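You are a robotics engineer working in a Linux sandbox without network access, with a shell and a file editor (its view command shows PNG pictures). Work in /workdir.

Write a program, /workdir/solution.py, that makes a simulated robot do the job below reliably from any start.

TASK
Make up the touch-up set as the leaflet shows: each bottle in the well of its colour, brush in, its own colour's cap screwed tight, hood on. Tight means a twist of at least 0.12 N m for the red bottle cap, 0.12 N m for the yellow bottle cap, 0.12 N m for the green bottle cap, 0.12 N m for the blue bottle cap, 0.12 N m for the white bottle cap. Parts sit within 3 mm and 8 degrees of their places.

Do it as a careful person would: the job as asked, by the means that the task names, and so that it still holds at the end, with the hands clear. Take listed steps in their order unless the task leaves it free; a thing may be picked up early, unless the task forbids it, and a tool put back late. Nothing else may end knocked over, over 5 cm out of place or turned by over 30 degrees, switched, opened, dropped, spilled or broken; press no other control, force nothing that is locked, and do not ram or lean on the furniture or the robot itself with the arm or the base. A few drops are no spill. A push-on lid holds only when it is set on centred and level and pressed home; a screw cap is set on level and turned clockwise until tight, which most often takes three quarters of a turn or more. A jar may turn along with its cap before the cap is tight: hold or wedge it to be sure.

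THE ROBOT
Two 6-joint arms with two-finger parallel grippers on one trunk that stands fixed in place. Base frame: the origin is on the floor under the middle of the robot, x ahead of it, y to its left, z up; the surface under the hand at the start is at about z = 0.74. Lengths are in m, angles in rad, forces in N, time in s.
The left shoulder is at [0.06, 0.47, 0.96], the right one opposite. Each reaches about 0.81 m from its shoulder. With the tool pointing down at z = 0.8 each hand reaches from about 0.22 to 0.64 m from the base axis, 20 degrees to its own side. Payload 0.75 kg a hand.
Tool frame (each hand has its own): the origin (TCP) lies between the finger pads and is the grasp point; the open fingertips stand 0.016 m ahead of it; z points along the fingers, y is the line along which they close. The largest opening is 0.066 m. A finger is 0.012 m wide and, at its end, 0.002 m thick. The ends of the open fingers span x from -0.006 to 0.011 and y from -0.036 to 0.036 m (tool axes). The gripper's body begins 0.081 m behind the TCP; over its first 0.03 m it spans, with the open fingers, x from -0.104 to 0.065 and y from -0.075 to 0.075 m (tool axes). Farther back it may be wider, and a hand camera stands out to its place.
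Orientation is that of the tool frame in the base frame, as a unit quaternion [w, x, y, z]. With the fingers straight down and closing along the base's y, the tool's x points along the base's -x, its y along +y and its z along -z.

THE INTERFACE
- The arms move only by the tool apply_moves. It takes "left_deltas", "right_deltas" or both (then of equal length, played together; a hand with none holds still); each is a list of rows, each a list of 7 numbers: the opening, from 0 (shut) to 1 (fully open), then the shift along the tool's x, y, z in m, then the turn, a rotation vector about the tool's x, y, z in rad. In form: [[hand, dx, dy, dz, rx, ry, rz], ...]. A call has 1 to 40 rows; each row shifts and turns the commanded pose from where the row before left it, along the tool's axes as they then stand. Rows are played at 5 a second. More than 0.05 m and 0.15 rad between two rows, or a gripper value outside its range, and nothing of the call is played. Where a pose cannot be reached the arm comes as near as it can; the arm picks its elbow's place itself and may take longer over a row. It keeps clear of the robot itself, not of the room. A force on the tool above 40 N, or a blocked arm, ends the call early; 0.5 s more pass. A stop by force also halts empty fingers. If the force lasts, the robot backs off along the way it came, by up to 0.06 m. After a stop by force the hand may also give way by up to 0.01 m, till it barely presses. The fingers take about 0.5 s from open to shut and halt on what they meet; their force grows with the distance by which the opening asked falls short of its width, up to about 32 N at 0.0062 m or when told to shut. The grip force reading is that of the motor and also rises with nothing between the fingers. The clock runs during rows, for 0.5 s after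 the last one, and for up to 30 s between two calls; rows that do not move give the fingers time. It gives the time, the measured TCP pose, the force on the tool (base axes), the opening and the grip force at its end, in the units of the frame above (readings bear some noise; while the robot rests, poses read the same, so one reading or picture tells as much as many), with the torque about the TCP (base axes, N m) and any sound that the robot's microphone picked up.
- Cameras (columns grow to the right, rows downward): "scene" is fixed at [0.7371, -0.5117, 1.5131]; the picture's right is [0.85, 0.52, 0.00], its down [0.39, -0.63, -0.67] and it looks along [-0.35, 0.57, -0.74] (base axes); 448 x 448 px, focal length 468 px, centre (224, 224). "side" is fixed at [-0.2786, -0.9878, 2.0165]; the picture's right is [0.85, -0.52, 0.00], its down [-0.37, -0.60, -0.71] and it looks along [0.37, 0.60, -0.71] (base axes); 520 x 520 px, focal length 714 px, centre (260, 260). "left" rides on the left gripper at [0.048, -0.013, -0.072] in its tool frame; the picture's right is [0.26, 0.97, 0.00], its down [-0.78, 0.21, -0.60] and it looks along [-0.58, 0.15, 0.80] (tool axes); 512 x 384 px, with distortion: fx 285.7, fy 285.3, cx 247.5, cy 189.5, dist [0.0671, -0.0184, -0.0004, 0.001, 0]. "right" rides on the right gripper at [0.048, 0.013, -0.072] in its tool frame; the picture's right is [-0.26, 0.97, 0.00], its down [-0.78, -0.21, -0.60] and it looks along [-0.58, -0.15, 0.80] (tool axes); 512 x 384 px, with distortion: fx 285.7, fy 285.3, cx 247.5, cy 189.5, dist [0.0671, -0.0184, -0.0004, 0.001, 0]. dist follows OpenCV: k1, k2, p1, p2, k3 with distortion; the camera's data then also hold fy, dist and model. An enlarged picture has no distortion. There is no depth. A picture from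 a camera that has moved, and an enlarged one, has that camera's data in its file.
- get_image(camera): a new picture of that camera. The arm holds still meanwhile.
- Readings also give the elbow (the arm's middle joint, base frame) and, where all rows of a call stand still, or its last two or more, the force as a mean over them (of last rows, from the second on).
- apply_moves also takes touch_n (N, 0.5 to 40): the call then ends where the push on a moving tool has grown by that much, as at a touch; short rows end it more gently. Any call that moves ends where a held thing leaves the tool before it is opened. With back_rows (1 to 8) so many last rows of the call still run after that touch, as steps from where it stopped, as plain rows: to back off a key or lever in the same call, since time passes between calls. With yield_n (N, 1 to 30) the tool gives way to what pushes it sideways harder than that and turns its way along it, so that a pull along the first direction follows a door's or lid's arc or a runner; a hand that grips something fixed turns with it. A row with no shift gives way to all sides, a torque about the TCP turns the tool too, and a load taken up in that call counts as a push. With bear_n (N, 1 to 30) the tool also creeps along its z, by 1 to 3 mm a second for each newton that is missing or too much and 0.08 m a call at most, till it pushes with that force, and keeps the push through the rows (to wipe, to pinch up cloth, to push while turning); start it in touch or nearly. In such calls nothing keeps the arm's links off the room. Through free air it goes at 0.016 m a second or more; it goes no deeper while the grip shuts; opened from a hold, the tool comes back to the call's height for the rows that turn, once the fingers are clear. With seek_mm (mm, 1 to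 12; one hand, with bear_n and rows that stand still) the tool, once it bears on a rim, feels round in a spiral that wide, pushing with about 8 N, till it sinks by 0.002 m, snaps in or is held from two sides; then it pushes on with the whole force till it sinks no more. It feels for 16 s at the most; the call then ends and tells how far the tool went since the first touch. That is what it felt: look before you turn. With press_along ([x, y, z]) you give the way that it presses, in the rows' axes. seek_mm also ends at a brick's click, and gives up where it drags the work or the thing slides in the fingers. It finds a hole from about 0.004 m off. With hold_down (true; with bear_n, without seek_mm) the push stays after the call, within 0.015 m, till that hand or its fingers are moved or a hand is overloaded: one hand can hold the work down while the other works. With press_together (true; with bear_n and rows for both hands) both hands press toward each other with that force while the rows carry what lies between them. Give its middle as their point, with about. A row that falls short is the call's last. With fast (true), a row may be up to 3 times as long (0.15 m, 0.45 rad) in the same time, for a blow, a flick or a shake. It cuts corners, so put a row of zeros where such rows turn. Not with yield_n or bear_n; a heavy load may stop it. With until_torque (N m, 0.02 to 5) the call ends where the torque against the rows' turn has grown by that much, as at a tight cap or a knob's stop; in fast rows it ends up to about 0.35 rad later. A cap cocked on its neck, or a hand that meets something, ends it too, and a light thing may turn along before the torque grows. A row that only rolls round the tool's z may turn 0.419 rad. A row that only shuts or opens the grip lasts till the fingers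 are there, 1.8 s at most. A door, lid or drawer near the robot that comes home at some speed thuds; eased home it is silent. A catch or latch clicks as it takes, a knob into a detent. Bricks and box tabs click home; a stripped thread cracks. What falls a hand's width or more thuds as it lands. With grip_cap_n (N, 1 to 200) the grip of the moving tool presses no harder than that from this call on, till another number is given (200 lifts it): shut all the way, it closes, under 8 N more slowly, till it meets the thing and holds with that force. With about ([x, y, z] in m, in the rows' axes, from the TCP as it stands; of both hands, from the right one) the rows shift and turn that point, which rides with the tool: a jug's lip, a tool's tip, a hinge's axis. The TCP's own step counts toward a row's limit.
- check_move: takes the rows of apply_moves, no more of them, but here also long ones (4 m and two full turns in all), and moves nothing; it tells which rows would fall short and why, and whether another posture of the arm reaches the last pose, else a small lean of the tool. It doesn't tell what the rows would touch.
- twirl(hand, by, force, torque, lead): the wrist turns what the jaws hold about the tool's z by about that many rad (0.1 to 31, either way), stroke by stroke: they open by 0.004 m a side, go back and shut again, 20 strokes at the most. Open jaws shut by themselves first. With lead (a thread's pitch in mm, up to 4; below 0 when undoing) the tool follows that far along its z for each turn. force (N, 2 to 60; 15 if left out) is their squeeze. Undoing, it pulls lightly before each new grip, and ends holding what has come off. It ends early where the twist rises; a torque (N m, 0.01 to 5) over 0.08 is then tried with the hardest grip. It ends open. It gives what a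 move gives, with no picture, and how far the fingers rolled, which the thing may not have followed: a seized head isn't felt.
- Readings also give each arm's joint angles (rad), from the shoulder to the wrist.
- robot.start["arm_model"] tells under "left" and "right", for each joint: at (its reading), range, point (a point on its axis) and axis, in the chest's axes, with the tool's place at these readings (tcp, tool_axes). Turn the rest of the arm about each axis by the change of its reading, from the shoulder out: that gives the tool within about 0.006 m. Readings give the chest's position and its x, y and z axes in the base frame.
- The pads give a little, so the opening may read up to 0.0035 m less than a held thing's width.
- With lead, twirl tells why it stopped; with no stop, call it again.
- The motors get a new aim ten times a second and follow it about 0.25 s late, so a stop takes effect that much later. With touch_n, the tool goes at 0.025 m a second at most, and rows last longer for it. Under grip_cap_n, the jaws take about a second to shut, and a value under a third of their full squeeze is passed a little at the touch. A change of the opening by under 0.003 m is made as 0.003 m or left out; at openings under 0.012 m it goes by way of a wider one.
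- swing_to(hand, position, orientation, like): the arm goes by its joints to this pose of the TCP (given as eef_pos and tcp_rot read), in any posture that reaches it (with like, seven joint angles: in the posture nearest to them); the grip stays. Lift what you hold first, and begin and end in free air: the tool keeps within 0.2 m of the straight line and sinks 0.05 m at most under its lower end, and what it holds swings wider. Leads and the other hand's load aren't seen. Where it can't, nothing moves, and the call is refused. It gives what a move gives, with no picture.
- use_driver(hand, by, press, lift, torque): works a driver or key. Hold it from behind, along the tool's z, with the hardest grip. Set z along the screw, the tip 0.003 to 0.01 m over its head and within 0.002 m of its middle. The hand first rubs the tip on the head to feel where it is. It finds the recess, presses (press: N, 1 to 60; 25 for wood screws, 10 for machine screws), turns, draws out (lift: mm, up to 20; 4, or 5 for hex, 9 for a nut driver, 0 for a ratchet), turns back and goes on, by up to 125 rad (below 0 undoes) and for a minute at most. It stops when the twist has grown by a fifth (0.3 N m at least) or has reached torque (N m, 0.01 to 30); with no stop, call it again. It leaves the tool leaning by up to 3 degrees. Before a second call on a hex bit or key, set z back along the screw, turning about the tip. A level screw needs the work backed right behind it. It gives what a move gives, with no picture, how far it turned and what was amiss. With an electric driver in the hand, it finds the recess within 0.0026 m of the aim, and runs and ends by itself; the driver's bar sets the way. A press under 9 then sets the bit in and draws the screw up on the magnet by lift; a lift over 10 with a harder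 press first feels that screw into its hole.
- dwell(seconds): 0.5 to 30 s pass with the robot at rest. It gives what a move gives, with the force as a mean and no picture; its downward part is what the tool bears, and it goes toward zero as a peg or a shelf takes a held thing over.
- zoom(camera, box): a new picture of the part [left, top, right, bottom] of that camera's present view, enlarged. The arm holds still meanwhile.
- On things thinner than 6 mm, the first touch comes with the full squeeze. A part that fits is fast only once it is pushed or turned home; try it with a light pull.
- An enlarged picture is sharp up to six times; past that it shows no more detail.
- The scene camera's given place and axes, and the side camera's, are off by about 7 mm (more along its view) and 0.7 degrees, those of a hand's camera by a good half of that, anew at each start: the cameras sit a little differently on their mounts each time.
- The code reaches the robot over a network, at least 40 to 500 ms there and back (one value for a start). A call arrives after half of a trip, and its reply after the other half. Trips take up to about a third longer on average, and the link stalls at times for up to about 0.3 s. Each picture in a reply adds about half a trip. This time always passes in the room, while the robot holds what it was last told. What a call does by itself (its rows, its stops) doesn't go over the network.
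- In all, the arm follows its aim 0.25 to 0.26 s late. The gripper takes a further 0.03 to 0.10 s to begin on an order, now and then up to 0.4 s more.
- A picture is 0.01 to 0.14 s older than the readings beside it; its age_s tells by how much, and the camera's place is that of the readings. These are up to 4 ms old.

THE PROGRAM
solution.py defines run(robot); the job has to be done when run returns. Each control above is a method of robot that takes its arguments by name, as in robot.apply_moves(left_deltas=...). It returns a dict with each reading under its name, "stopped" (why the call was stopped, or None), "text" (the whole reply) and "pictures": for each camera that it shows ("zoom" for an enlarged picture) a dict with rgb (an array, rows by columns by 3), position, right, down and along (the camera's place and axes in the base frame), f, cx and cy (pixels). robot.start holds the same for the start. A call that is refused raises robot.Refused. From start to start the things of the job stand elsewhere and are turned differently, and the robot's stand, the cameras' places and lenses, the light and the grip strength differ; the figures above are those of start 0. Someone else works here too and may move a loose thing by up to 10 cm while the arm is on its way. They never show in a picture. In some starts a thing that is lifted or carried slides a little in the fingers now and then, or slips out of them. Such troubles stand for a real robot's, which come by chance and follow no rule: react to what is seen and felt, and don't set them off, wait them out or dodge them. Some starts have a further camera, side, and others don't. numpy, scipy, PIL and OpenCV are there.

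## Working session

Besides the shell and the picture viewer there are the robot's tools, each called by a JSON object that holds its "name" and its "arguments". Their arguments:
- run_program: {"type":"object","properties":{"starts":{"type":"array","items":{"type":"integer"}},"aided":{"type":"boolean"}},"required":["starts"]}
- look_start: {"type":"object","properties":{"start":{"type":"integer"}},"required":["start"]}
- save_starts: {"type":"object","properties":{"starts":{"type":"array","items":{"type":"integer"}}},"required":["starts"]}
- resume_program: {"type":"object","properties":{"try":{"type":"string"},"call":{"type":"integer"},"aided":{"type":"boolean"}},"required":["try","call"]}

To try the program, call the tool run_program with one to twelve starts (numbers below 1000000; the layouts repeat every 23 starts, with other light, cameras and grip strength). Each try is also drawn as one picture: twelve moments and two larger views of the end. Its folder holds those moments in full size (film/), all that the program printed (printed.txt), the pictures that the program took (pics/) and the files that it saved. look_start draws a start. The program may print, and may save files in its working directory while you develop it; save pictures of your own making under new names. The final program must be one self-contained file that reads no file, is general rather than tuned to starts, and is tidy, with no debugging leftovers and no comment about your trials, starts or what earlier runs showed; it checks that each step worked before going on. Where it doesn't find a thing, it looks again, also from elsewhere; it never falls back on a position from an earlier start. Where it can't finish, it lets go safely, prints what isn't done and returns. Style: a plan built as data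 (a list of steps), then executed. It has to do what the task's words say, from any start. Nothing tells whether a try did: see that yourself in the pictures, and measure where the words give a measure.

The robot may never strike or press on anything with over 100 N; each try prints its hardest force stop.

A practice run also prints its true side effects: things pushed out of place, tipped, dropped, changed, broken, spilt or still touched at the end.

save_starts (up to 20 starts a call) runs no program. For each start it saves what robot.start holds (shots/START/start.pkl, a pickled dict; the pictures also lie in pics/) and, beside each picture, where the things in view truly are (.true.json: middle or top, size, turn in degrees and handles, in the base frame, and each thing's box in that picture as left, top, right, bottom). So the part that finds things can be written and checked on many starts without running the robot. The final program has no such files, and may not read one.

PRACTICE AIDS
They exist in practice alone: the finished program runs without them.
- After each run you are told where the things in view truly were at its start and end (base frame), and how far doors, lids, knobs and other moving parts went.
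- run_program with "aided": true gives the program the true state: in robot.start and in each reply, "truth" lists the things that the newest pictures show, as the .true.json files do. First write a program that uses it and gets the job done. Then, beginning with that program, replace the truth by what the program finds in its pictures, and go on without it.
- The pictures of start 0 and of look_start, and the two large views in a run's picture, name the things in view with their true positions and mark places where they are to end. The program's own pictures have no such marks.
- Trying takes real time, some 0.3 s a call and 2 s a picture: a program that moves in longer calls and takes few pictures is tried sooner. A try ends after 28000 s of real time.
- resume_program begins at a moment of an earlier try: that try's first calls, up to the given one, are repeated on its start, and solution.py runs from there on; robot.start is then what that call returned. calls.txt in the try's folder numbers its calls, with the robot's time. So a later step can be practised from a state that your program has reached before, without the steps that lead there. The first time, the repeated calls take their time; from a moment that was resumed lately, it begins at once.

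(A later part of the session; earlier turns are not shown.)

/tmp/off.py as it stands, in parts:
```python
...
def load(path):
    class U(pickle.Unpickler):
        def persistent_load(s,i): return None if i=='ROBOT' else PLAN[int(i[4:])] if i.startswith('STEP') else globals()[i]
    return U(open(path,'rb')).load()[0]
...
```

{"name": "run_program", "arguments": {"starts": [361,362,363,364,365,366,367,368,369,370,371,372]}}

```text
start 361: the program ran to its end; ended at 1600 s after 836 calls; force stops 0; side effects: none; picture: runs/056_start361/film.png
truly, at the start (base frame, m): red touch-up bottle middle [0.501, 0.376, 0.78], turned 119.0 degrees; brush insert middle [0.436, -0.182, 0.76], turned 18.0 degrees; yellow touch-up bottle middle [0.376, 0.323, 0.78], turned -70.0 degrees; brush insert middle [0.309, 0.323, 0.76], turned -58.0 degrees; green touch-up bottle middle [0.476, 0.272, 0.78], turned 77.0 degrees; brush insert middle [0.363, -0.083, 0.76], turned 32.0 degrees; blue touch-up bottle middle [0.348, 0.115, 0.78], turned -90.0 degrees; brush insert middle [0.43, -0.295, 0.76], turned 167.0 degrees; white touch-up bottle middle [0.303, 0.175, 0.78], turned 141.0 degrees; brush insert middle [0.568, -0.126, 0.76], turned -102.0 degrees; clear hood middle [0.57, 0.03, 0.801], turned -90.0 degrees; red bottle cap middle [0.467, -0.239, 0.765], turned 40.0 degrees; yellow bottle cap middle [0.553, -0.282, 0.765], turned 79.0 degrees; green bottle cap middle [0.33, 0.02, 0.765], turned 1.0 degrees; blue bottle cap middle [0.339, -0.283, 0.765], turned 112.0 degrees; white bottle cap middle [0.322, -0.171, 0.765], turned -162.0 degrees
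truly, at the end (base frame, m): red touch-up bottle middle [0.484, 0.129, 0.792], turned -88.0 degrees; yellow touch-up bottle middle [0.484, 0.079, 0.792], turned -89.0 degrees; brush insert middle [0.483, 0.079, 0.806], turned 97.0 degrees; green touch-up bottle middle [0.485, 0.029, 0.792], turned -90.0 degrees; brush insert middle [0.485, 0.029, 0.806], turned 90.0 degrees; blue touch-up bottle middle [0.484, -0.022, 0.792], turned -90.0 degrees; white touch-up bottle middle [0.484, -0.071, 0.792], turned -90.0 degrees; brush insert middle [0.485, 0.128, 0.806], turned 103.0 degrees; clear hood middle [0.485, 0.028, 0.813], turned -90.0 degrees; red bottle cap middle [0.484, 0.129, 0.824], turned 44.0 degrees; yellow bottle cap middle [0.484, 0.079, 0.824], turned 153.0 degrees; green bottle cap middle [0.485, 0.029, 0.824], turned -68.0 degrees; blue bottle cap middle [0.484, -0.022, 0.824], turned 105.0 degrees; white bottle cap middle [0.484, -0.071, 0.824], turned 143.0 degrees
white cap screwed tight: the white cap is not where it was
white cap screwed tight: out of reach
All done.

start 362: the program ran to its end; ended at 1425 s after 696 calls; force stops 0; side effects: none; picture: runs/056_start362/film.png
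truly, at the start (base frame, m): red touch-up bottle middle [0.334, 0.033, 0.78], turned 26.0 degrees; brush insert middle [0.353, 0.155, 0.76], turned 14.0 degrees; yellow touch-up bottle middle [0.439, 0.443, 0.755], turned 169.0 degrees; brush insert middle [0.43, -0.145, 0.76], turned 113.0 degrees; green touch-up bottle middle [0.466, 0.34, 0.78], turned 169.0 degrees; brush insert middle [0.516, 0.297, 0.76], turned 11.0 degrees; blue touch-up bottle middle [0.537, 0.238, 0.78], turned 37.0 degrees; brush insert middle [0.345, -0.013, 0.76], turned -113.0 degrees; white touch-up bottle middle [0.402, 0.162, 0.78], turned -108.0 degrees; brush insert middle [0.287, 0.24, 0.755], turned -63.0 degrees; clear hood middle [0.57, 0.03, 0.801], turned -90.0 degrees; red bottle cap middle [0.334, -0.142, 0.765], turned 45.0 degrees; yellow bottle cap middle [0.297, -0.059, 0.765], turned 41.0 degrees; green bottle cap middle [0.367, -0.298, 0.765], turned 175.0 degrees; blue bottle cap middle [0.403, -0.233, 0.765], turned 21.0 degrees; white bottle cap middle [0.528, -0.215, 0.765], turned -172.0 degrees
truly, at the end (base frame, m): red touch-up bottle middle [0.484, 0.13, 0.792], turned -90.0 degrees; brush insert middle [0.485, 0.129, 0.806], turned 68.0 degrees; yellow touch-up bottle middle [0.484, 0.08, 0.792], turned -88.0 degrees; brush insert middle [0.485, 0.079, 0.806], turned 86.0 degrees; green touch-up bottle middle [0.485, 0.03, 0.792], turned -90.0 degrees; brush insert middle [0.485, -0.02, 0.806], turned 77.0 degrees; blue touch-up bottle middle [0.484, -0.021, 0.792], turned -91.0 degrees; brush insert middle [0.485, 0.029, 0.806], turned 33.0 degrees; white touch-up bottle middle [0.484, -0.07, 0.792], turned -89.0 degrees; brush insert middle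 [0.485, -0.07, 0.806], turned 114.0 degrees; clear hood middle [0.485, 0.029, 0.813], turned -90.0 degrees; red bottle cap middle [0.484, 0.13, 0.824], turned -91.0 degrees; yellow bottle cap middle [0.484, 0.08, 0.824], turned -34.0 degrees; green bottle cap middle [0.485, 0.03, 0.824], turned -80.0 degrees; blue bottle cap middle [0.484, -0.021, 0.824], turned -78.0 degrees; white bottle cap middle [0.484, -0.07, 0.824], turned 134.0 degrees
All done.

start 363: the program ran to its end; ended at 1683 s after 669 calls; force stops 0; side effects: none; picture: runs/056_start363/film.png
truly, at the start (base frame, m): red touch-up bottle middle [0.355, 0.191, 0.78], turned -169.0 degrees; brush insert middle [0.369, 0.261, 0.76], turned -35.0 degrees; yellow touch-up bottle middle [0.307, 0.26, 0.78], turned 165.0 degrees; brush insert middle [0.304, 0.095, 0.76], turned 57.0 degrees; green touch-up bottle middle [0.347, 0.001, 0.78], turned 99.0 degrees; brush insert middle [0.502, -0.177, 0.76], turned -109.0 degrees; blue touch-up bottle middle [0.527, 0.371, 0.78], turned 172.0 degrees; brush insert middle [0.579, 0.218, 0.76], turned 99.0 degrees; white touch-up bottle middle [0.512, 0.299, 0.78], turned 70.0 degrees; brush insert middle [0.56, -0.217, 0.76], turned -131.0 degrees; clear hood middle [0.57, 0.03, 0.801], turned -90.0 degrees; red bottle cap middle [0.378, -0.137, 0.765], turned -7.0 degrees; yellow bottle cap middle [0.421, -0.254, 0.765], turned -90.0 degrees; green bottle cap middle [0.409, -0.325, 0.765], turned 75.0 degrees; blue bottle cap middle [0.555, -0.311, 0.765], turned 114.0 degrees; white bottle cap middle [0.469, -0.32, 0.765], turned -178.0 degrees
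truly, at the end (base frame, m): red touch-up bottle middle [0.485, 0.129, 0.792], turned -90.0 degrees; brush insert middle [0.484, 0.029, 0.806], turned 28.0 degrees; yellow touch-up bottle middle [0.485, 0.079, 0.792], turned -89.0 degrees; brush insert middle [0.485, -0.07, 0.806], turned 66.0 degrees; green touch-up bottle middle [0.485, 0.029, 0.792], turned -89.0 degrees; brush insert middle [0.486, -0.02, 0.806], turned 161.0 degrees; blue touch-up bottle middle [0.484, -0.021, 0.792], turned -91.0 degrees; brush insert middle [0.484, 0.128, 0.806], turned 20.0 degrees; white touch-up bottle middle [0.484, -0.071, 0.792], turned -89.0 degrees; brush insert middle [0.486, 0.079, 0.806], turned 41.0 degrees; clear hood middle [0.485, 0.028, 0.813], turned -90.0 degrees; red bottle cap middle [0.485, 0.129, 0.824], turned 62.0 degrees; yellow bottle cap middle [0.485, 0.079, 0.824], turned 72.0 degrees; green bottle cap middle [0.485, 0.029, 0.824], turned -170.0 degrees; blue bottle cap middle [0.484, -0.021, 0.824], turned 75.0 degrees; white bottle cap middle [0.484, -0.071, 0.824], turned 146.0 degrees
All done.

start 364: the program ran to its end; ended at 2660 s after 1226 calls; force stops 1, the hardest at 47 N; side effects: touch brush1 on the floor; picture: runs/056_start364/film.png
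truly, at the start (base frame, m): red touch-up bottle middle [0.536, 0.231, 0.78], turned -73.0 degrees; brush insert middle [0.471, 0.251, 0.76], turned 162.0 degrees; yellow touch-up bottle middle [0.519, 0.442, 0.755], turned 89.0 degrees; brush insert middle [0.355, -0.013, 0.76], turned 89.0 degrees; green touch-up bottle middle [0.318, 0.192, 0.78], turned 13.0 degrees; brush insert middle [0.342, 0.137, 0.76], turned -107.0 degrees; blue touch-up bottle middle [0.393, 0.369, 0.78], turned 141.0 degrees; brush insert middle [0.369, -0.133, 0.76], turned 44.0 degrees; white touch-up bottle middle [0.447, 0.375, 0.78], turned -147.0 degrees; brush insert middle [0.431, -0.027, 0.76], turned -159.0 degrees; clear hood middle [0.555, 0.057, 0.801], turned 90.0 degrees; red bottle cap middle [0.559, -0.228, 0.765], turned -147.0 degrees; yellow bottle cap middle [0.551, -0.18, 0.765], turned 142.0 degrees; green bottle cap middle [0.324, -0.089, 0.765], turned 49.0 degrees; blue bottle cap middle [0.352, -0.313, 0.765], turned -108.0 degrees; white bottle cap middle [0.336, -0.255, 0.765], turned -141.0 degrees
truly, at the end (base frame, m): red touch-up bottle middle [0.484, 0.131, 0.792], turned -88.0 degrees; brush insert middle [0.483, -0.018, 0.806], turned 81.0 degrees; yellow touch-up bottle middle [0.484, 0.081, 0.792], turned -88.0 degrees; brush insert middle [0.099, 0.455, 0.008], turned -112.0 degrees; green touch-up bottle middle [0.484, 0.031, 0.792], turned -89.0 degrees; brush insert middle [0.484, 0.082, 0.806], turned 89.0 degrees; blue touch-up bottle middle [0.483, -0.018, 0.792], turned -90.0 degrees; brush insert middle [0.484, 0.03, 0.806], turned 100.0 degrees; white touch-up bottle middle [0.483, -0.069, 0.792], turned -90.0 degrees; brush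 insert middle [0.484, 0.132, 0.806], turned 28.0 degrees; clear hood middle [0.555, 0.057, 0.801], turned 90.0 degrees; red bottle cap middle [0.484, 0.131, 0.824], turned -156.0 degrees; yellow bottle cap middle [0.484, 0.081, 0.824], turned 47.0 degrees; green bottle cap middle [0.484, 0.031, 0.824], turned 3.0 degrees; blue bottle cap middle [0.483, -0.018, 0.824], turned -97.0 degrees; white bottle cap middle [0.336, -0.255, 0.765], turned -141.0 degrees
a brush into the white bottle: the left arm stopped: stopped in row 2 (left hand): the force on the tool passed its limit at 47 N (the readings are from after the stop); the commanded pose is now the measured one
a brush into the white bottle: found no brush
a brush into the white bottle: found no brush
a brush into the white bottle: found no brush
a brush into the white bottle: found no brush
Not done: a brush into the white bottle; white cap screwed tight; hood on

start 365: the program ran to its end; ended at 1485 s after 710 calls; force stops 0; side effects: none; picture: runs/056_start365/film.png
truly, at the start (base frame, m): red touch-up bottle middle [0.566, 0.341, 0.78], turned 147.0 degrees; brush insert middle [0.318, 0.265, 0.76], turned -21.0 degrees; yellow touch-up bottle middle [0.563, 0.207, 0.78], turned 63.0 degrees; brush insert middle [0.311, 0.352, 0.76], turned -32.0 degrees; green touch-up bottle middle [0.362, 0.241, 0.78], turned 57.0 degrees; brush insert middle [0.453, -0.154, 0.76], turned -113.0 degrees; blue touch-up bottle middle [0.363, 0.353, 0.78], turned -15.0 degrees; brush insert middle [0.461, -0.253, 0.76], turned 89.0 degrees; white touch-up bottle middle [0.451, 0.228, 0.78], turned -10.0 degrees; brush insert middle [0.512, 0.237, 0.76], turned 39.0 degrees; clear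 hood middle [0.57, 0.03, 0.801], turned -90.0 degrees; red bottle cap middle [0.305, -0.202, 0.765], turned -116.0 degrees; yellow bottle cap middle [0.334, -0.258, 0.765], turned -124.0 degrees; green bottle cap middle [0.429, -0.075, 0.765], turned -15.0 degrees; blue bottle cap middle [0.327, -0.002, 0.765], turned -56.0 degrees; white bottle cap middle [0.525, -0.2, 0.765], turned -145.0 degrees
truly, at the end (base frame, m): red touch-up bottle middle [0.485, 0.13, 0.792], turned -90.0 degrees; brush insert middle [0.484, 0.03, 0.806], turned 58.0 degrees; yellow touch-up bottle middle [0.485, 0.08, 0.792], turned -90.0 degrees; brush insert middle [0.485, -0.019, 0.806], turned 56.0 degrees; green touch-up bottle middle [0.484, 0.03, 0.792], turned -89.0 degrees; brush insert middle [0.485, 0.079, 0.806], turned 134.0 degrees; blue touch-up bottle middle [0.484, -0.019, 0.792], turned -89.0 degrees; brush insert middle [0.485, 0.131, 0.806], turned 48.0 degrees; white touch-up bottle middle [0.484, -0.069, 0.792], turned -90.0 degrees; brush insert middle [0.483, -0.069, 0.806], turned 93.0 degrees; clear hood middle [0.484, 0.031, 0.813], turned -90.0 degrees; red bottle cap middle [0.485, 0.13, 0.824], turned 140.0 degrees; yellow bottle cap middle [0.485, 0.08, 0.824], turned 25.0 degrees; green bottle cap middle [0.484, 0.03, 0.824], turned -31.0 degrees; blue bottle cap middle [0.484, -0.019, 0.824], turned -122.0 degrees; white bottle cap middle [0.484, -0.069, 0.824], turned 155.0 degrees
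white bottle into its well: the white bottle is not where it was
All done.

start 366: the program ran to its end; ended at 486 s after 246 calls; force stops 0; side effects: none; picture: runs/056_start366/film.png
truly, at the start (base frame, m): red touch-up bottle middle [0.523, 0.273, 0.78], turned 120.0 degrees; brush insert middle [0.327, -0.084, 0.76], turned -63.0 degrees; yellow touch-up bottle middle [0.528, 0.38, 0.78], turned 166.0 degrees; brush insert middle [0.345, 0.219, 0.76], turned 110.0 degrees; green touch-up bottle middle [0.323, 0.365, 0.78], turned 171.0 degrees; brush insert middle [0.38, 0.195, 0.76], turned 110.0 degrees; blue touch-up bottle middle [0.289, -0.016, 0.78], turned -74.0 degrees; brush insert middle [0.43, -0.09, 0.762], turned -83.0 degrees; white touch-up bottle middle [0.303, 0.117, 0.78], turned -37.0 degrees; brush insert middle [0.432, 0.127, 0.76], turned -170.0 degrees; clear hood middle [0.57, 0.03, 0.801], turned -90.0 degrees; red bottle cap middle [0.429, -0.229, 0.765], turned -170.0 degrees; yellow bottle cap middle [0.558, -0.206, 0.765], turned 23.0 degrees; green bottle cap middle [0.508, -0.283, 0.765], turned 85.0 degrees; blue bottle cap middle [0.39, -0.153, 0.765], turned 84.0 degrees; white bottle cap middle [0.465, -0.362, 0.753], turned -169.0 degrees
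truly, at the end (base frame, m): red touch-up bottle middle [0.523, 0.273, 0.78], turned 120.0 degrees; brush insert middle [0.327, -0.087, 0.76], turned -63.0 degrees; yellow touch-up bottle middle [0.528, 0.38, 0.78], turned 166.0 degrees; brush insert middle [0.347, 0.217, 0.76], turned 110.0 degrees; green touch-up bottle middle [0.487, 0.03, 0.792], turned -90.0 degrees; brush insert middle [0.382, 0.194, 0.76], turned 110.0 degrees; blue touch-up bottle middle [0.183, -0.094, 0.061], turned 149.0 degrees; brush insert middle [0.43, -0.09, 0.762], turned -83.0 degrees; white touch-up bottle middle [0.303, 0.117, 0.78], turned -37.0 degrees; brush insert middle [0.434, 0.129, 0.76], turned -170.0 degrees; clear hood middle [0.57, 0.03, 0.801], turned -90.0 degrees; red bottle cap middle [0.429, -0.229, 0.765], turned -170.0 degrees; yellow bottle cap middle [0.558, -0.206, 0.765], turned 23.0 degrees; green bottle cap middle [0.508, -0.283, 0.765], turned 85.0 degrees; blue bottle cap middle [0.39, -0.153, 0.765], turned 84.0 degrees; white bottle cap middle [0.465, -0.362, 0.753], turned -169.0 degrees
blue bottle into its well: the right arm stopped: stopped in row 4 (right hand): the held thing left the tool; the commanded pose is now the measured one
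Had to stop: ValueError('cannot reshape array of size 0 into shape (0,8,newaxis)')
Not done: blue bottle into its well; yellow bottle into its well; white bottle into its well; red bottle into its well; a brush into the green bottle; a brush into the blue bottle; a brush into the yellow bottle; a brush into the white bottle; a brush into the red bottle; green cap screwed tight; blue cap screwed tight; yellow cap screwed tight; white cap screwed tight; red cap screwed tight; hood on

start 367: the program ran to its end; ended at 5487 s after 2320 calls; force stops 0; side effects: none; picture: runs/056_start367/film.png
truly, at the start (base frame, m): red touch-up bottle middle [0.476, 0.426, 0.78], turned -67.0 degrees; brush insert middle [0.538, 0.401, 0.76], turned 76.0 degrees; yellow touch-up bottle middle [0.434, 0.36, 0.78], turned 18.0 degrees; brush insert middle [0.416, -0.096, 0.76], turned -105.0 degrees; green touch-up bottle middle [0.644, 0.374, 0.78], turned -112.0 degrees; brush insert middle [0.444, 0.125, 0.76], turned 123.0 degrees; blue touch-up bottle middle [0.433, 0.219, 0.78], turned 110.0 degrees; brush insert middle [0.388, -0.157, 0.755], turned -75.0 degrees; white touch-up bottle middle [0.655, 0.269, 0.78], turned -55.0 degrees; brush insert middle [0.48, -0.263, 0.76], turned 166.0 degrees; clear hood middle [0.67, 0.08, 0.801], turned -90.0 degrees; red bottle cap middle [0.398, 0.003, 0.765], turned -36.0 degrees; yellow bottle cap middle [0.6, -0.131, 0.765], turned -20.0 degrees; green bottle cap middle [0.396, -0.054, 0.765], turned -153.0 degrees; blue bottle cap middle [0.427, -0.151, 0.765], turned 87.0 degrees; white bottle cap middle [0.621, -0.274, 0.765], turned -145.0 degrees
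truly, at the end (base frame, m): red touch-up bottle middle [0.595, 0.189, 0.792], turned -88.0 degrees; brush insert middle [0.595, 0.14, 0.806], turned 9.0 degrees; yellow touch-up bottle middle [0.596, 0.14, 0.792], turned -88.0 degrees; brush insert middle [0.598, -0.009, 0.806], turned -146.0 degrees; green touch-up bottle middle [0.597, 0.09, 0.792], turned -88.0 degrees; brush insert middle [0.594, 0.188, 0.806], turned -165.0 degrees; blue touch-up bottle middle [0.598, 0.039, 0.792], turned -87.0 degrees; brush insert middle [0.598, 0.039, 0.806], turned 130.0 degrees; white touch-up bottle middle [0.599, -0.01, 0.792], turned -89.0 degrees; brush insert middle [0.597, 0.089, 0.806], turned 116.0 degrees; clear hood middle [0.68, 0.09, 0.801], turned -89.0 degrees; red bottle cap middle [0.503, 0.146, 0.765], turned -26.0 degrees; yellow bottle cap middle [0.596, 0.14, 0.824], turned -39.0 degrees; green bottle cap middle [0.597, 0.09, 0.824], turned 159.0 degrees; blue bottle cap middle [0.598, 0.039, 0.824], turned 4.0 degrees; white bottle cap middle [0.599, -0.01, 0.825], turned -79.0 degrees
white cap screwed tight: lost the grip on the white cap
white bottle into its well: found no white bottle
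white bottle into its well: found no white bottle
white bottle into its well: found no white bottle
white bottle into its well: found no white bottle
white bottle into its well: found no white bottle
red cap screwed tight: the red cap is not in its place
red bottle into its well: found no red bottle
red bottle into its well: found no red bottle
red cap screwed tight: no grip gets the red cap to its place
red cap screwed tight: no grip gets the red cap to its place
red cap screwed tight: no grip gets the red cap to its place
red cap screwed tight: no grip gets the red cap to its place
Not done: white bottle into its well; a brush into the white bottle; white cap screwed tight; red cap screwed tight; hood on

start 368: the program ran to its end; ended at 1565 s after 686 calls; force stops 0; side effects: none; picture: runs/056_start368/film.png
truly, at the start (base frame, m): red touch-up bottle middle [0.308, 0.19, 0.78], turned 20.0 degrees; brush insert middle [0.365, -0.026, 0.76], turned 1.0 degrees; yellow touch-up bottle middle [0.501, 0.388, 0.78], turned -88.0 degrees; brush insert middle [0.38, 0.222, 0.76], turned 52.0 degrees; green touch-up bottle middle [0.529, 0.274, 0.78], turned 52.0 degrees; brush insert middle [0.305, -0.103, 0.76], turned -63.0 degrees; blue touch-up bottle middle [0.41, 0.274, 0.78], turned -131.0 degrees; brush insert middle [0.352, -0.06, 0.76], turned -4.0 degrees; white touch-up bottle middle [0.405, 0.167, 0.78], turned 46.0 degrees; brush insert middle [0.514, -0.288, 0.76], turned -89.0 degrees; clear hood middle [0.57, 0.03, 0.801], turned -90.0 degrees; red bottle cap middle [0.492, -0.2, 0.765], turned -3.0 degrees; yellow bottle cap middle [0.33, 0.065, 0.765], turned -80.0 degrees; green bottle cap middle [0.385,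 -0.354, 0.753], turned -12.0 degrees; blue bottle cap middle [0.557, -0.258, 0.765], turned 135.0 degrees; white bottle cap middle [0.343, -0.275, 0.765], turned 76.0 degrees
truly, at the end (base frame, m): red touch-up bottle middle [0.485, 0.131, 0.792], turned -89.0 degrees; brush insert middle [0.486, 0.132, 0.806], turned 11.0 degrees; yellow touch-up bottle middle [0.485, 0.08, 0.792], turned -90.0 degrees; brush insert middle [0.483, -0.019, 0.806], turned 103.0 degrees; green touch-up bottle middle [0.484, 0.031, 0.792], turned -91.0 degrees; brush insert middle [0.484, 0.081, 0.806], turned 107.0 degrees; blue touch-up bottle middle [0.483, -0.019, 0.792], turned -90.0 degrees; brush insert middle [0.482, -0.069, 0.806], turned 53.0 degrees; white touch-up bottle middle [0.483, -0.069, 0.792], turned -90.0 degrees; brush insert middle [0.484, 0.031, 0.806], turned 132.0 degrees; clear hood middle [0.484, 0.032, 0.813], turned -91.0 degrees; red bottle cap middle [0.485, 0.131, 0.824], turned -105.0 degrees; yellow bottle cap middle [0.485, 0.08, 0.824], turned -176.0 degrees; green bottle cap middle [0.484, 0.031, 0.824], turned 46.0 degrees; blue bottle cap middle [0.483, -0.019, 0.824], turned 84.0 degrees; white bottle cap middle [0.483, -0.069, 0.824], turned 80.0 degrees
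All done.

start 369: the program ran to its end; ended at 1556 s after 693 calls; force stops 0; side effects: none; picture: runs/056_start369/film.png
truly, at the start (base frame, m): red touch-up bottle middle [0.309, 0.334, 0.78], turned 152.0 degrees; brush insert middle [0.412, 0.357, 0.76], turned 59.0 degrees; yellow touch-up bottle middle [0.396, 0.234, 0.78], turned 54.0 degrees; brush insert middle [0.289, 0.072, 0.755], turned -103.0 degrees; green touch-up bottle middle [0.584, 0.346, 0.78], turned 100.0 degrees; brush insert middle [0.442, -0.092, 0.76], turned 124.0 degrees; blue touch-up bottle middle [0.512, 0.39, 0.78], turned 36.0 degrees; brush insert middle [0.523, -0.089, 0.76], turned 122.0 degrees; white touch-up bottle middle [0.286, 0.233, 0.78], turned 8.0 degrees; brush insert middle [0.343, 0.197, 0.76], turned 151.0 degrees; clear hood middle [0.57, 0.08, 0.801], turned -90.0 degrees; red bottle cap middle [0.541, -0.267, 0.765], turned -20.0 degrees; yellow bottle cap middle [0.533, -0.187, 0.765], turned 146.0 degrees; green bottle cap middle [0.542, -0.129, 0.765], turned -13.0 degrees; blue bottle cap middle [0.305, -0.083, 0.765], turned -4.0 degrees; white bottle cap middle [0.32, 0.006, 0.765], turned 89.0 degrees
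truly, at the end (base frame, m): red touch-up bottle middle [0.484, 0.181, 0.792], turned -89.0 degrees; brush insert middle [0.484, 0.03, 0.806], turned 89.0 degrees; yellow touch-up bottle middle [0.483, 0.131, 0.792], turned -88.0 degrees; brush insert middle [0.483, -0.019, 0.806], turned -138.0 degrees; green touch-up bottle middle [0.484, 0.081, 0.792], turned -90.0 degrees; brush insert middle [0.482, 0.13, 0.806], turned 30.0 degrees; blue touch-up bottle middle [0.484, 0.031, 0.792], turned -89.0 degrees; brush insert middle [0.485, 0.18, 0.806], turned 62.0 degrees; white touch-up bottle middle [0.483, -0.019, 0.792], turned -89.0 degrees; brush insert middle [0.485, 0.08, 0.806], turned 76.0 degrees; clear hood middle [0.484, 0.081, 0.813], turned -90.0 degrees; red bottle cap middle [0.484, 0.181, 0.824], turned -37.0 degrees; yellow bottle cap middle [0.483, 0.131, 0.824], turned 129.0 degrees; green bottle cap middle [0.484, 0.081, 0.824], turned -140.0 degrees; blue bottle cap middle [0.484, 0.031, 0.824], turned -54.0 degrees; white bottle cap middle [0.483, -0.019, 0.824], turned 1.0 degrees
All done.

start 370: the program ran to its end; ended at 1657 s after 817 calls; force stops 0; side effects: none; picture: runs/056_start370/film.png
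truly, at the start (base frame, m): red touch-up bottle middle [0.434, 0.253, 0.78], turned 26.0 degrees; brush insert middle [0.552, 0.481, 0.748], turned 168.0 degrees; yellow touch-up bottle middle [0.561, 0.335, 0.78], turned -118.0 degrees; brush insert middle [0.451, -0.127, 0.76], turned 164.0 degrees; green touch-up bottle middle [0.381, 0.086, 0.78], turned -115.0 degrees; brush insert middle [0.42, -0.141, 0.76], turned -2.0 degrees; blue touch-up bottle middle [0.591, 0.234, 0.78], turned 167.0 degrees; brush insert middle [0.359, 0.306, 0.76], turned 34.0 degrees; white touch-up bottle middle [0.642, 0.291, 0.78], turned -50.0 degrees; brush insert middle [0.367, 0.039, 0.76], turned -161.0 degrees; clear hood middle [0.619, 0.019, 0.801], turned 91.0 degrees; red bottle cap middle [0.51, -0.35, 0.753], turned -1.0 degrees; yellow bottle cap middle [0.356, -0.205, 0.765], turned -95.0 degrees; green bottle cap middle [0.365, -0.25, 0.765], turned 125.0 degrees; blue bottle cap middle [0.58, -0.288, 0.765], turned -22.0 degrees; white bottle cap middle [0.446, -0.25, 0.765], turned -41.0 degrees
truly, at the end (base frame, m): red touch-up bottle middle [0.535, 0.132, 0.792], turned -90.0 degrees; yellow touch-up bottle middle [0.534, 0.081, 0.792], turned -89.0 degrees; brush insert middle [0.534, 0.131, 0.806], turned 94.0 degrees; green touch-up bottle middle [0.534, 0.031, 0.792], turned -90.0 degrees; brush insert middle [0.533, -0.019, 0.806], turned 95.0 degrees; blue touch-up bottle middle [0.534, -0.018, 0.792], turned -91.0 degrees; brush insert middle [0.534, -0.069, 0.806], turned 97.0 degrees; white touch-up bottle middle [0.533, -0.069, 0.792], turned -89.0 degrees; brush insert middle [0.534, 0.08, 0.806], turned 40.0 degrees; clear hood middle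 [0.534, 0.03, 0.813], turned 90.0 degrees; red bottle cap middle [0.535, 0.132, 0.824], turned -21.0 degrees; yellow bottle cap middle [0.534, 0.081, 0.824], turned -60.0 degrees; green bottle cap middle [0.534, 0.031, 0.824], turned -48.0 degrees; blue bottle cap middle [0.534, -0.018, 0.824], turned 41.0 degrees; white bottle cap middle [0.533, -0.069, 0.824], turned -105.0 degrees
white bottle into its well: the white bottle is not where it was
All done.

start 371: the program ran to its end; ended at 2746 s after 1262 calls; force stops 0; side effects: none; picture: runs/056_start371/film.png
truly, at the start (base frame, m): red touch-up bottle middle [0.336, 0.391, 0.78], turned 9.0 degrees; brush insert middle [0.58, 0.388, 0.76], turned 38.0 degrees; yellow touch-up bottle middle [0.511, 0.391, 0.78], turned -14.0 degrees; brush insert middle [0.324, 0.047, 0.76], turned 86.0 degrees; green touch-up bottle middle [0.417, 0.455, 0.78], turned 168.0 degrees; brush insert middle [0.523, -0.157, 0.76], turned 40.0 degrees; blue touch-up bottle middle [0.33, 0.319, 0.78], turned 131.0 degrees; brush insert middle [0.33, -0.197, 0.76], turned -155.0 degrees; white touch-up bottle middle [0.494, 0.477, 0.78], turned -16.0 degrees; brush insert middle [0.53, 0.34, 0.76], turned -100.0 degrees; clear hood middle [0.57, 0.13, 0.801], turned -90.0 degrees; red bottle cap middle [0.418, -0.011, 0.765], turned 168.0 degrees; yellow bottle cap middle [0.554, -0.213, 0.765], turned 101.0 degrees; green bottle cap middle [0.287, -0.055, 0.765], turned 37.0 degrees; blue bottle cap middle [0.389, -0.218, 0.765], turned 110.0 degrees; white bottle cap middle [0.32, -0.145, 0.765], turned 152.0 degrees
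truly, at the end (base frame, m): red touch-up bottle middle [0.481, 0.23, 0.792], turned -89.0 degrees; brush insert middle [0.481, 0.08, 0.806], turned 68.0 degrees; yellow touch-up bottle middle [0.491, 0.174, 0.8], turned -106.0 degrees; brush insert middle [0.482, 0.029, 0.806], turned 88.0 degrees; green touch-up bottle middle [0.482, 0.13, 0.792], turned -89.0 degrees; brush insert middle [0.482, 0.129, 0.806], turned 147.0 degrees; blue touch-up bottle middle [0.482, 0.08, 0.792], turned -88.0 degrees; brush insert middle [0.31, -0.172, 0.76], turned -155.0 degrees; white touch-up bottle middle [0.482, 0.03, 0.792], turned -88.0 degrees; brush insert middle [0.482, 0.23, 0.806], turned 110.0 degrees; clear hood middle [0.567, 0.131, 0.801], turned -90.0 degrees; red bottle cap middle [0.481, 0.23, 0.824], turned 79.0 degrees; yellow bottle cap middle [0.553, -0.212, 0.765], turned 101.0 degrees; green bottle cap middle [0.482, 0.13, 0.824], turned 11.0 degrees; blue bottle cap middle [0.482, 0.08, 0.824], turned -148.0 degrees; white bottle cap middle [0.482, 0.03, 0.824], turned -111.0 degrees
yellow bottle into its well: the yellow bottle is not in its place
yellow bottle into its well: no grip gets the yellow bottle to its place
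yellow bottle into its well: no grip gets the yellow bottle to its place
yellow bottle into its well: found no yellow bottle
yellow bottle into its well: no grip gets the yellow bottle to its place
Not done: yellow bottle into its well; a brush into the yellow bottle; yellow cap screwed tight; hood on

start 372: the program ran to its end; ended at 1504 s after 705 calls; force stops 0; side effects: none; picture: runs/056_start372/film.png
truly, at the start (base frame, m): red touch-up bottle middle [0.353, 0.16, 0.78], turned 28.0 degrees; brush insert middle [0.328, -0.021, 0.76], turned -54.0 degrees; yellow touch-up bottle middle [0.541, 0.229, 0.78], turned -32.0 degrees; brush insert middle [0.345, 0.21, 0.76], turned 87.0 degrees; green touch-up bottle middle [0.462, 0.219, 0.78], turned -47.0 degrees; brush insert middle [0.432, 0.138, 0.762], turned -119.0 degrees; blue touch-up bottle middle [0.342, 0.376, 0.78], turned -22.0 degrees; brush insert middle [0.314, -0.214, 0.76], turned 59.0 degrees; white touch-up bottle middle [0.286, 0.134, 0.78], turned -123.0 degrees; brush insert middle [0.415, 0.192, 0.76], turned 40.0 degrees; clear hood middle [0.562, 0.063, 0.801], turned -94.0 degrees; red bottle cap middle [0.572, -0.258, 0.765], turned 140.0 degrees; yellow bottle cap middle [0.291, -0.131, 0.765], turned 35.0 degrees; green bottle cap middle [0.306, -0.264, 0.765], turned -67.0 degrees; blue bottle cap middle [0.526, -0.262, 0.765], turned -102.0 degrees; white bottle cap middle [0.419, -0.271, 0.765], turned 28.0 degrees
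truly, at the end (base frame, m): red touch-up bottle middle [0.486, 0.129, 0.792], turned -88.0 degrees; yellow touch-up bottle middle [0.486, 0.079, 0.792], turned -90.0 degrees; brush insert middle [0.486, -0.021, 0.806], turned 44.0 degrees; green touch-up bottle middle [0.485, 0.029, 0.792], turned -92.0 degrees; brush insert middle [0.487, 0.128, 0.806], turned 75.0 degrees; blue touch-up bottle middle [0.484, -0.021, 0.792], turned -90.0 degrees; brush insert middle [0.486, 0.028, 0.806], turned 105.0 degrees; white touch-up bottle middle [0.484, -0.071, 0.792], turned -89.0 degrees; brush insert middle [0.485, -0.071, 0.806], turned -158.0 degrees; clear hood middle [0.486, 0.03, 0.813], turned -90.0 degrees; red bottle cap middle [0.486, 0.129, 0.824], turned 161.0 degrees; yellow bottle cap middle [0.486, 0.079, 0.824], turned -11.0 degrees; green bottle cap middle [0.485, 0.029, 0.824], turned 84.0 degrees; blue bottle cap middle [0.484, -0.021, 0.824], turned -145.0 degrees; white bottle cap middle [0.484, -0.071, 0.824], turned -21.0 degrees
white bottle into its well: the white bottle is not where it was
All done.
```

```bash
cd /workdir
for s in 364 366 367 371; do echo == $s; ls runs/056_start$s | tr '\n' ' '; ls runs/056_start$s/pics | wc -l; done
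cat > /tmp/zz.py <<'P'
import sys,glob,os,json
import numpy as np
d=sys.argv[1]; a,b=int(sys.argv[2]),int(sys.argv[3])
fs=sorted(glob.glob(d+'/pics/*_zoom.png'),key=lambda f:int(os.path.basename(f).split('_')[0]))
L=[l.split() for l in open(d+'/calls.txt')]
calls=[int(l[0]) for l in L if l[-1]=='zoom']
F=dict(zip(calls,fs)); out=[]
for l in L:
    n=int(l[0])
    if a<=n<=b:
        if n in F:
            p=json.load(open(F[n][:-3]+'json')); out.append('\n%d %ss ZOOM %s %s f%.0f;'%(n,l[1],os.path.basename(F[n]),(np.array(p['position'])*1000).round(),p['f']))
        else: out.append('%s(%s)'%(l[-1][:2],l[1]))
print(' '.join(out))
P
python3 /tmp/zz.py runs/056_start371 95 135; grep -n "reshape" src/*.py
```

```text
== 364
calls.txt film film.png pics printed.txt solution.py 758
== 366
calls.txt film film.png pics printed.txt solution.py 220
== 367
calls.txt film film.png pics printed.txt solution.py 1702
== 371
calls.txt film film.png pics printed.txt solution.py 878
ap(180.7) ap(182.0) ap(183.6) ap(185.1) ap(190.5) 
100 190.7s ZOOM 122_zoom.png [494.  27. 930.] f463; 
101 191.0s ZOOM 123_zoom.png [494.  27. 930.] f293; ap(192.9) ap(194.2) ap(195.7) ap(197.4) 
106 197.7s ZOOM 129_zoom.png [493.  31. 927.] f484; 
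107 198.0s ZOOM 130_zoom.png [493.  30. 928.] f293; ap(199.8) ap(201.3) ap(202.6) ap(203.5) ap(205.0) 
113 205.2s ZOOM 137_zoom.png [494.  30. 928.] f632; ap(210.3) 
115 210.5s ZOOM 139_zoom.png [460. 383. 917.] f635; ap(212.0) ap(213.4) ap(214.5) ap(216.0) ap(219.6) 
121 219.8s ZOOM 146_zoom.png [468. 217. 927.] f463; 
122 220.1s ZOOM 147_zoom.png [468. 217. 927.] f293; ap(222.6) ap(223.9) ap(225.2) ap(227.2) ap(228.7) 
128 228.9s ZOOM 154_zoom.png [471. 216. 929.] f627; ap(231.3) dw(233.5) 
131 233.8s ZOOM 157_zoom.png [441. 226. 962.] f527; ap(238.2) dw(240.4) 
134 240.6s ZOOM 161_zoom.png [452. 112. 964.] f550; ap(245.5)
src/10_geometry.py:135:    return (inner[:, None] + signs[:, None] * ways * radius * MM).reshape(-1, 3)
src/30_vision.py:32:        grid = np.asarray(pixels, np.float32).reshape(-1, np.shape(pixels)[-2], 2)
src/30_vision.py:34:        return values.reshape(np.shape(pixels)[:-1] + (3,))
src/30_vision.py:43:            local = np.vstack([front[:, 0], cuts.reshape(-1, 3)]) + 0.01 * Z
src/60_world.py:35:    poses = np.asarray(poses).reshape(-1, 4, 4)
src/60_world.py:36:    points = (balls[:, :3] @ poses[:, :3, :3].transpose(0, 2, 1) + poses[:, None, :3, 3]).reshape(-1, 3)
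src/60_world.py:49:    return room.reshape(len(poses), -1).min(1)
src/62_finding.py:96:        flat = points.reshape(-1, 3)
src/62_finding.py:107:        return (total / (count + 0.15) / 100).reshape(*points.shape[:-1], -1)
src/62_finding.py:164:        scores = evidence.score(kind, colour, trials).reshape(count, -1)
src/63_marks.py:6:    points = carry(pose, corners(np.arange(-7, 8, 2), (-15,), heights)).reshape(8, -1, 3)
src/63_marks.py:7:    if pose[:3, 1] @ unit(view.eye - pose[:3, 3]) > -0.2 or view.sees(points[::3, ::6].reshape(-1, 3), solids).mean() < 0.95:
src/65_survey.py:22:        guesses.append((score.max(), frame(turn(Z * yaw), places.reshape(-1, 3)[score.argmax()])))
```

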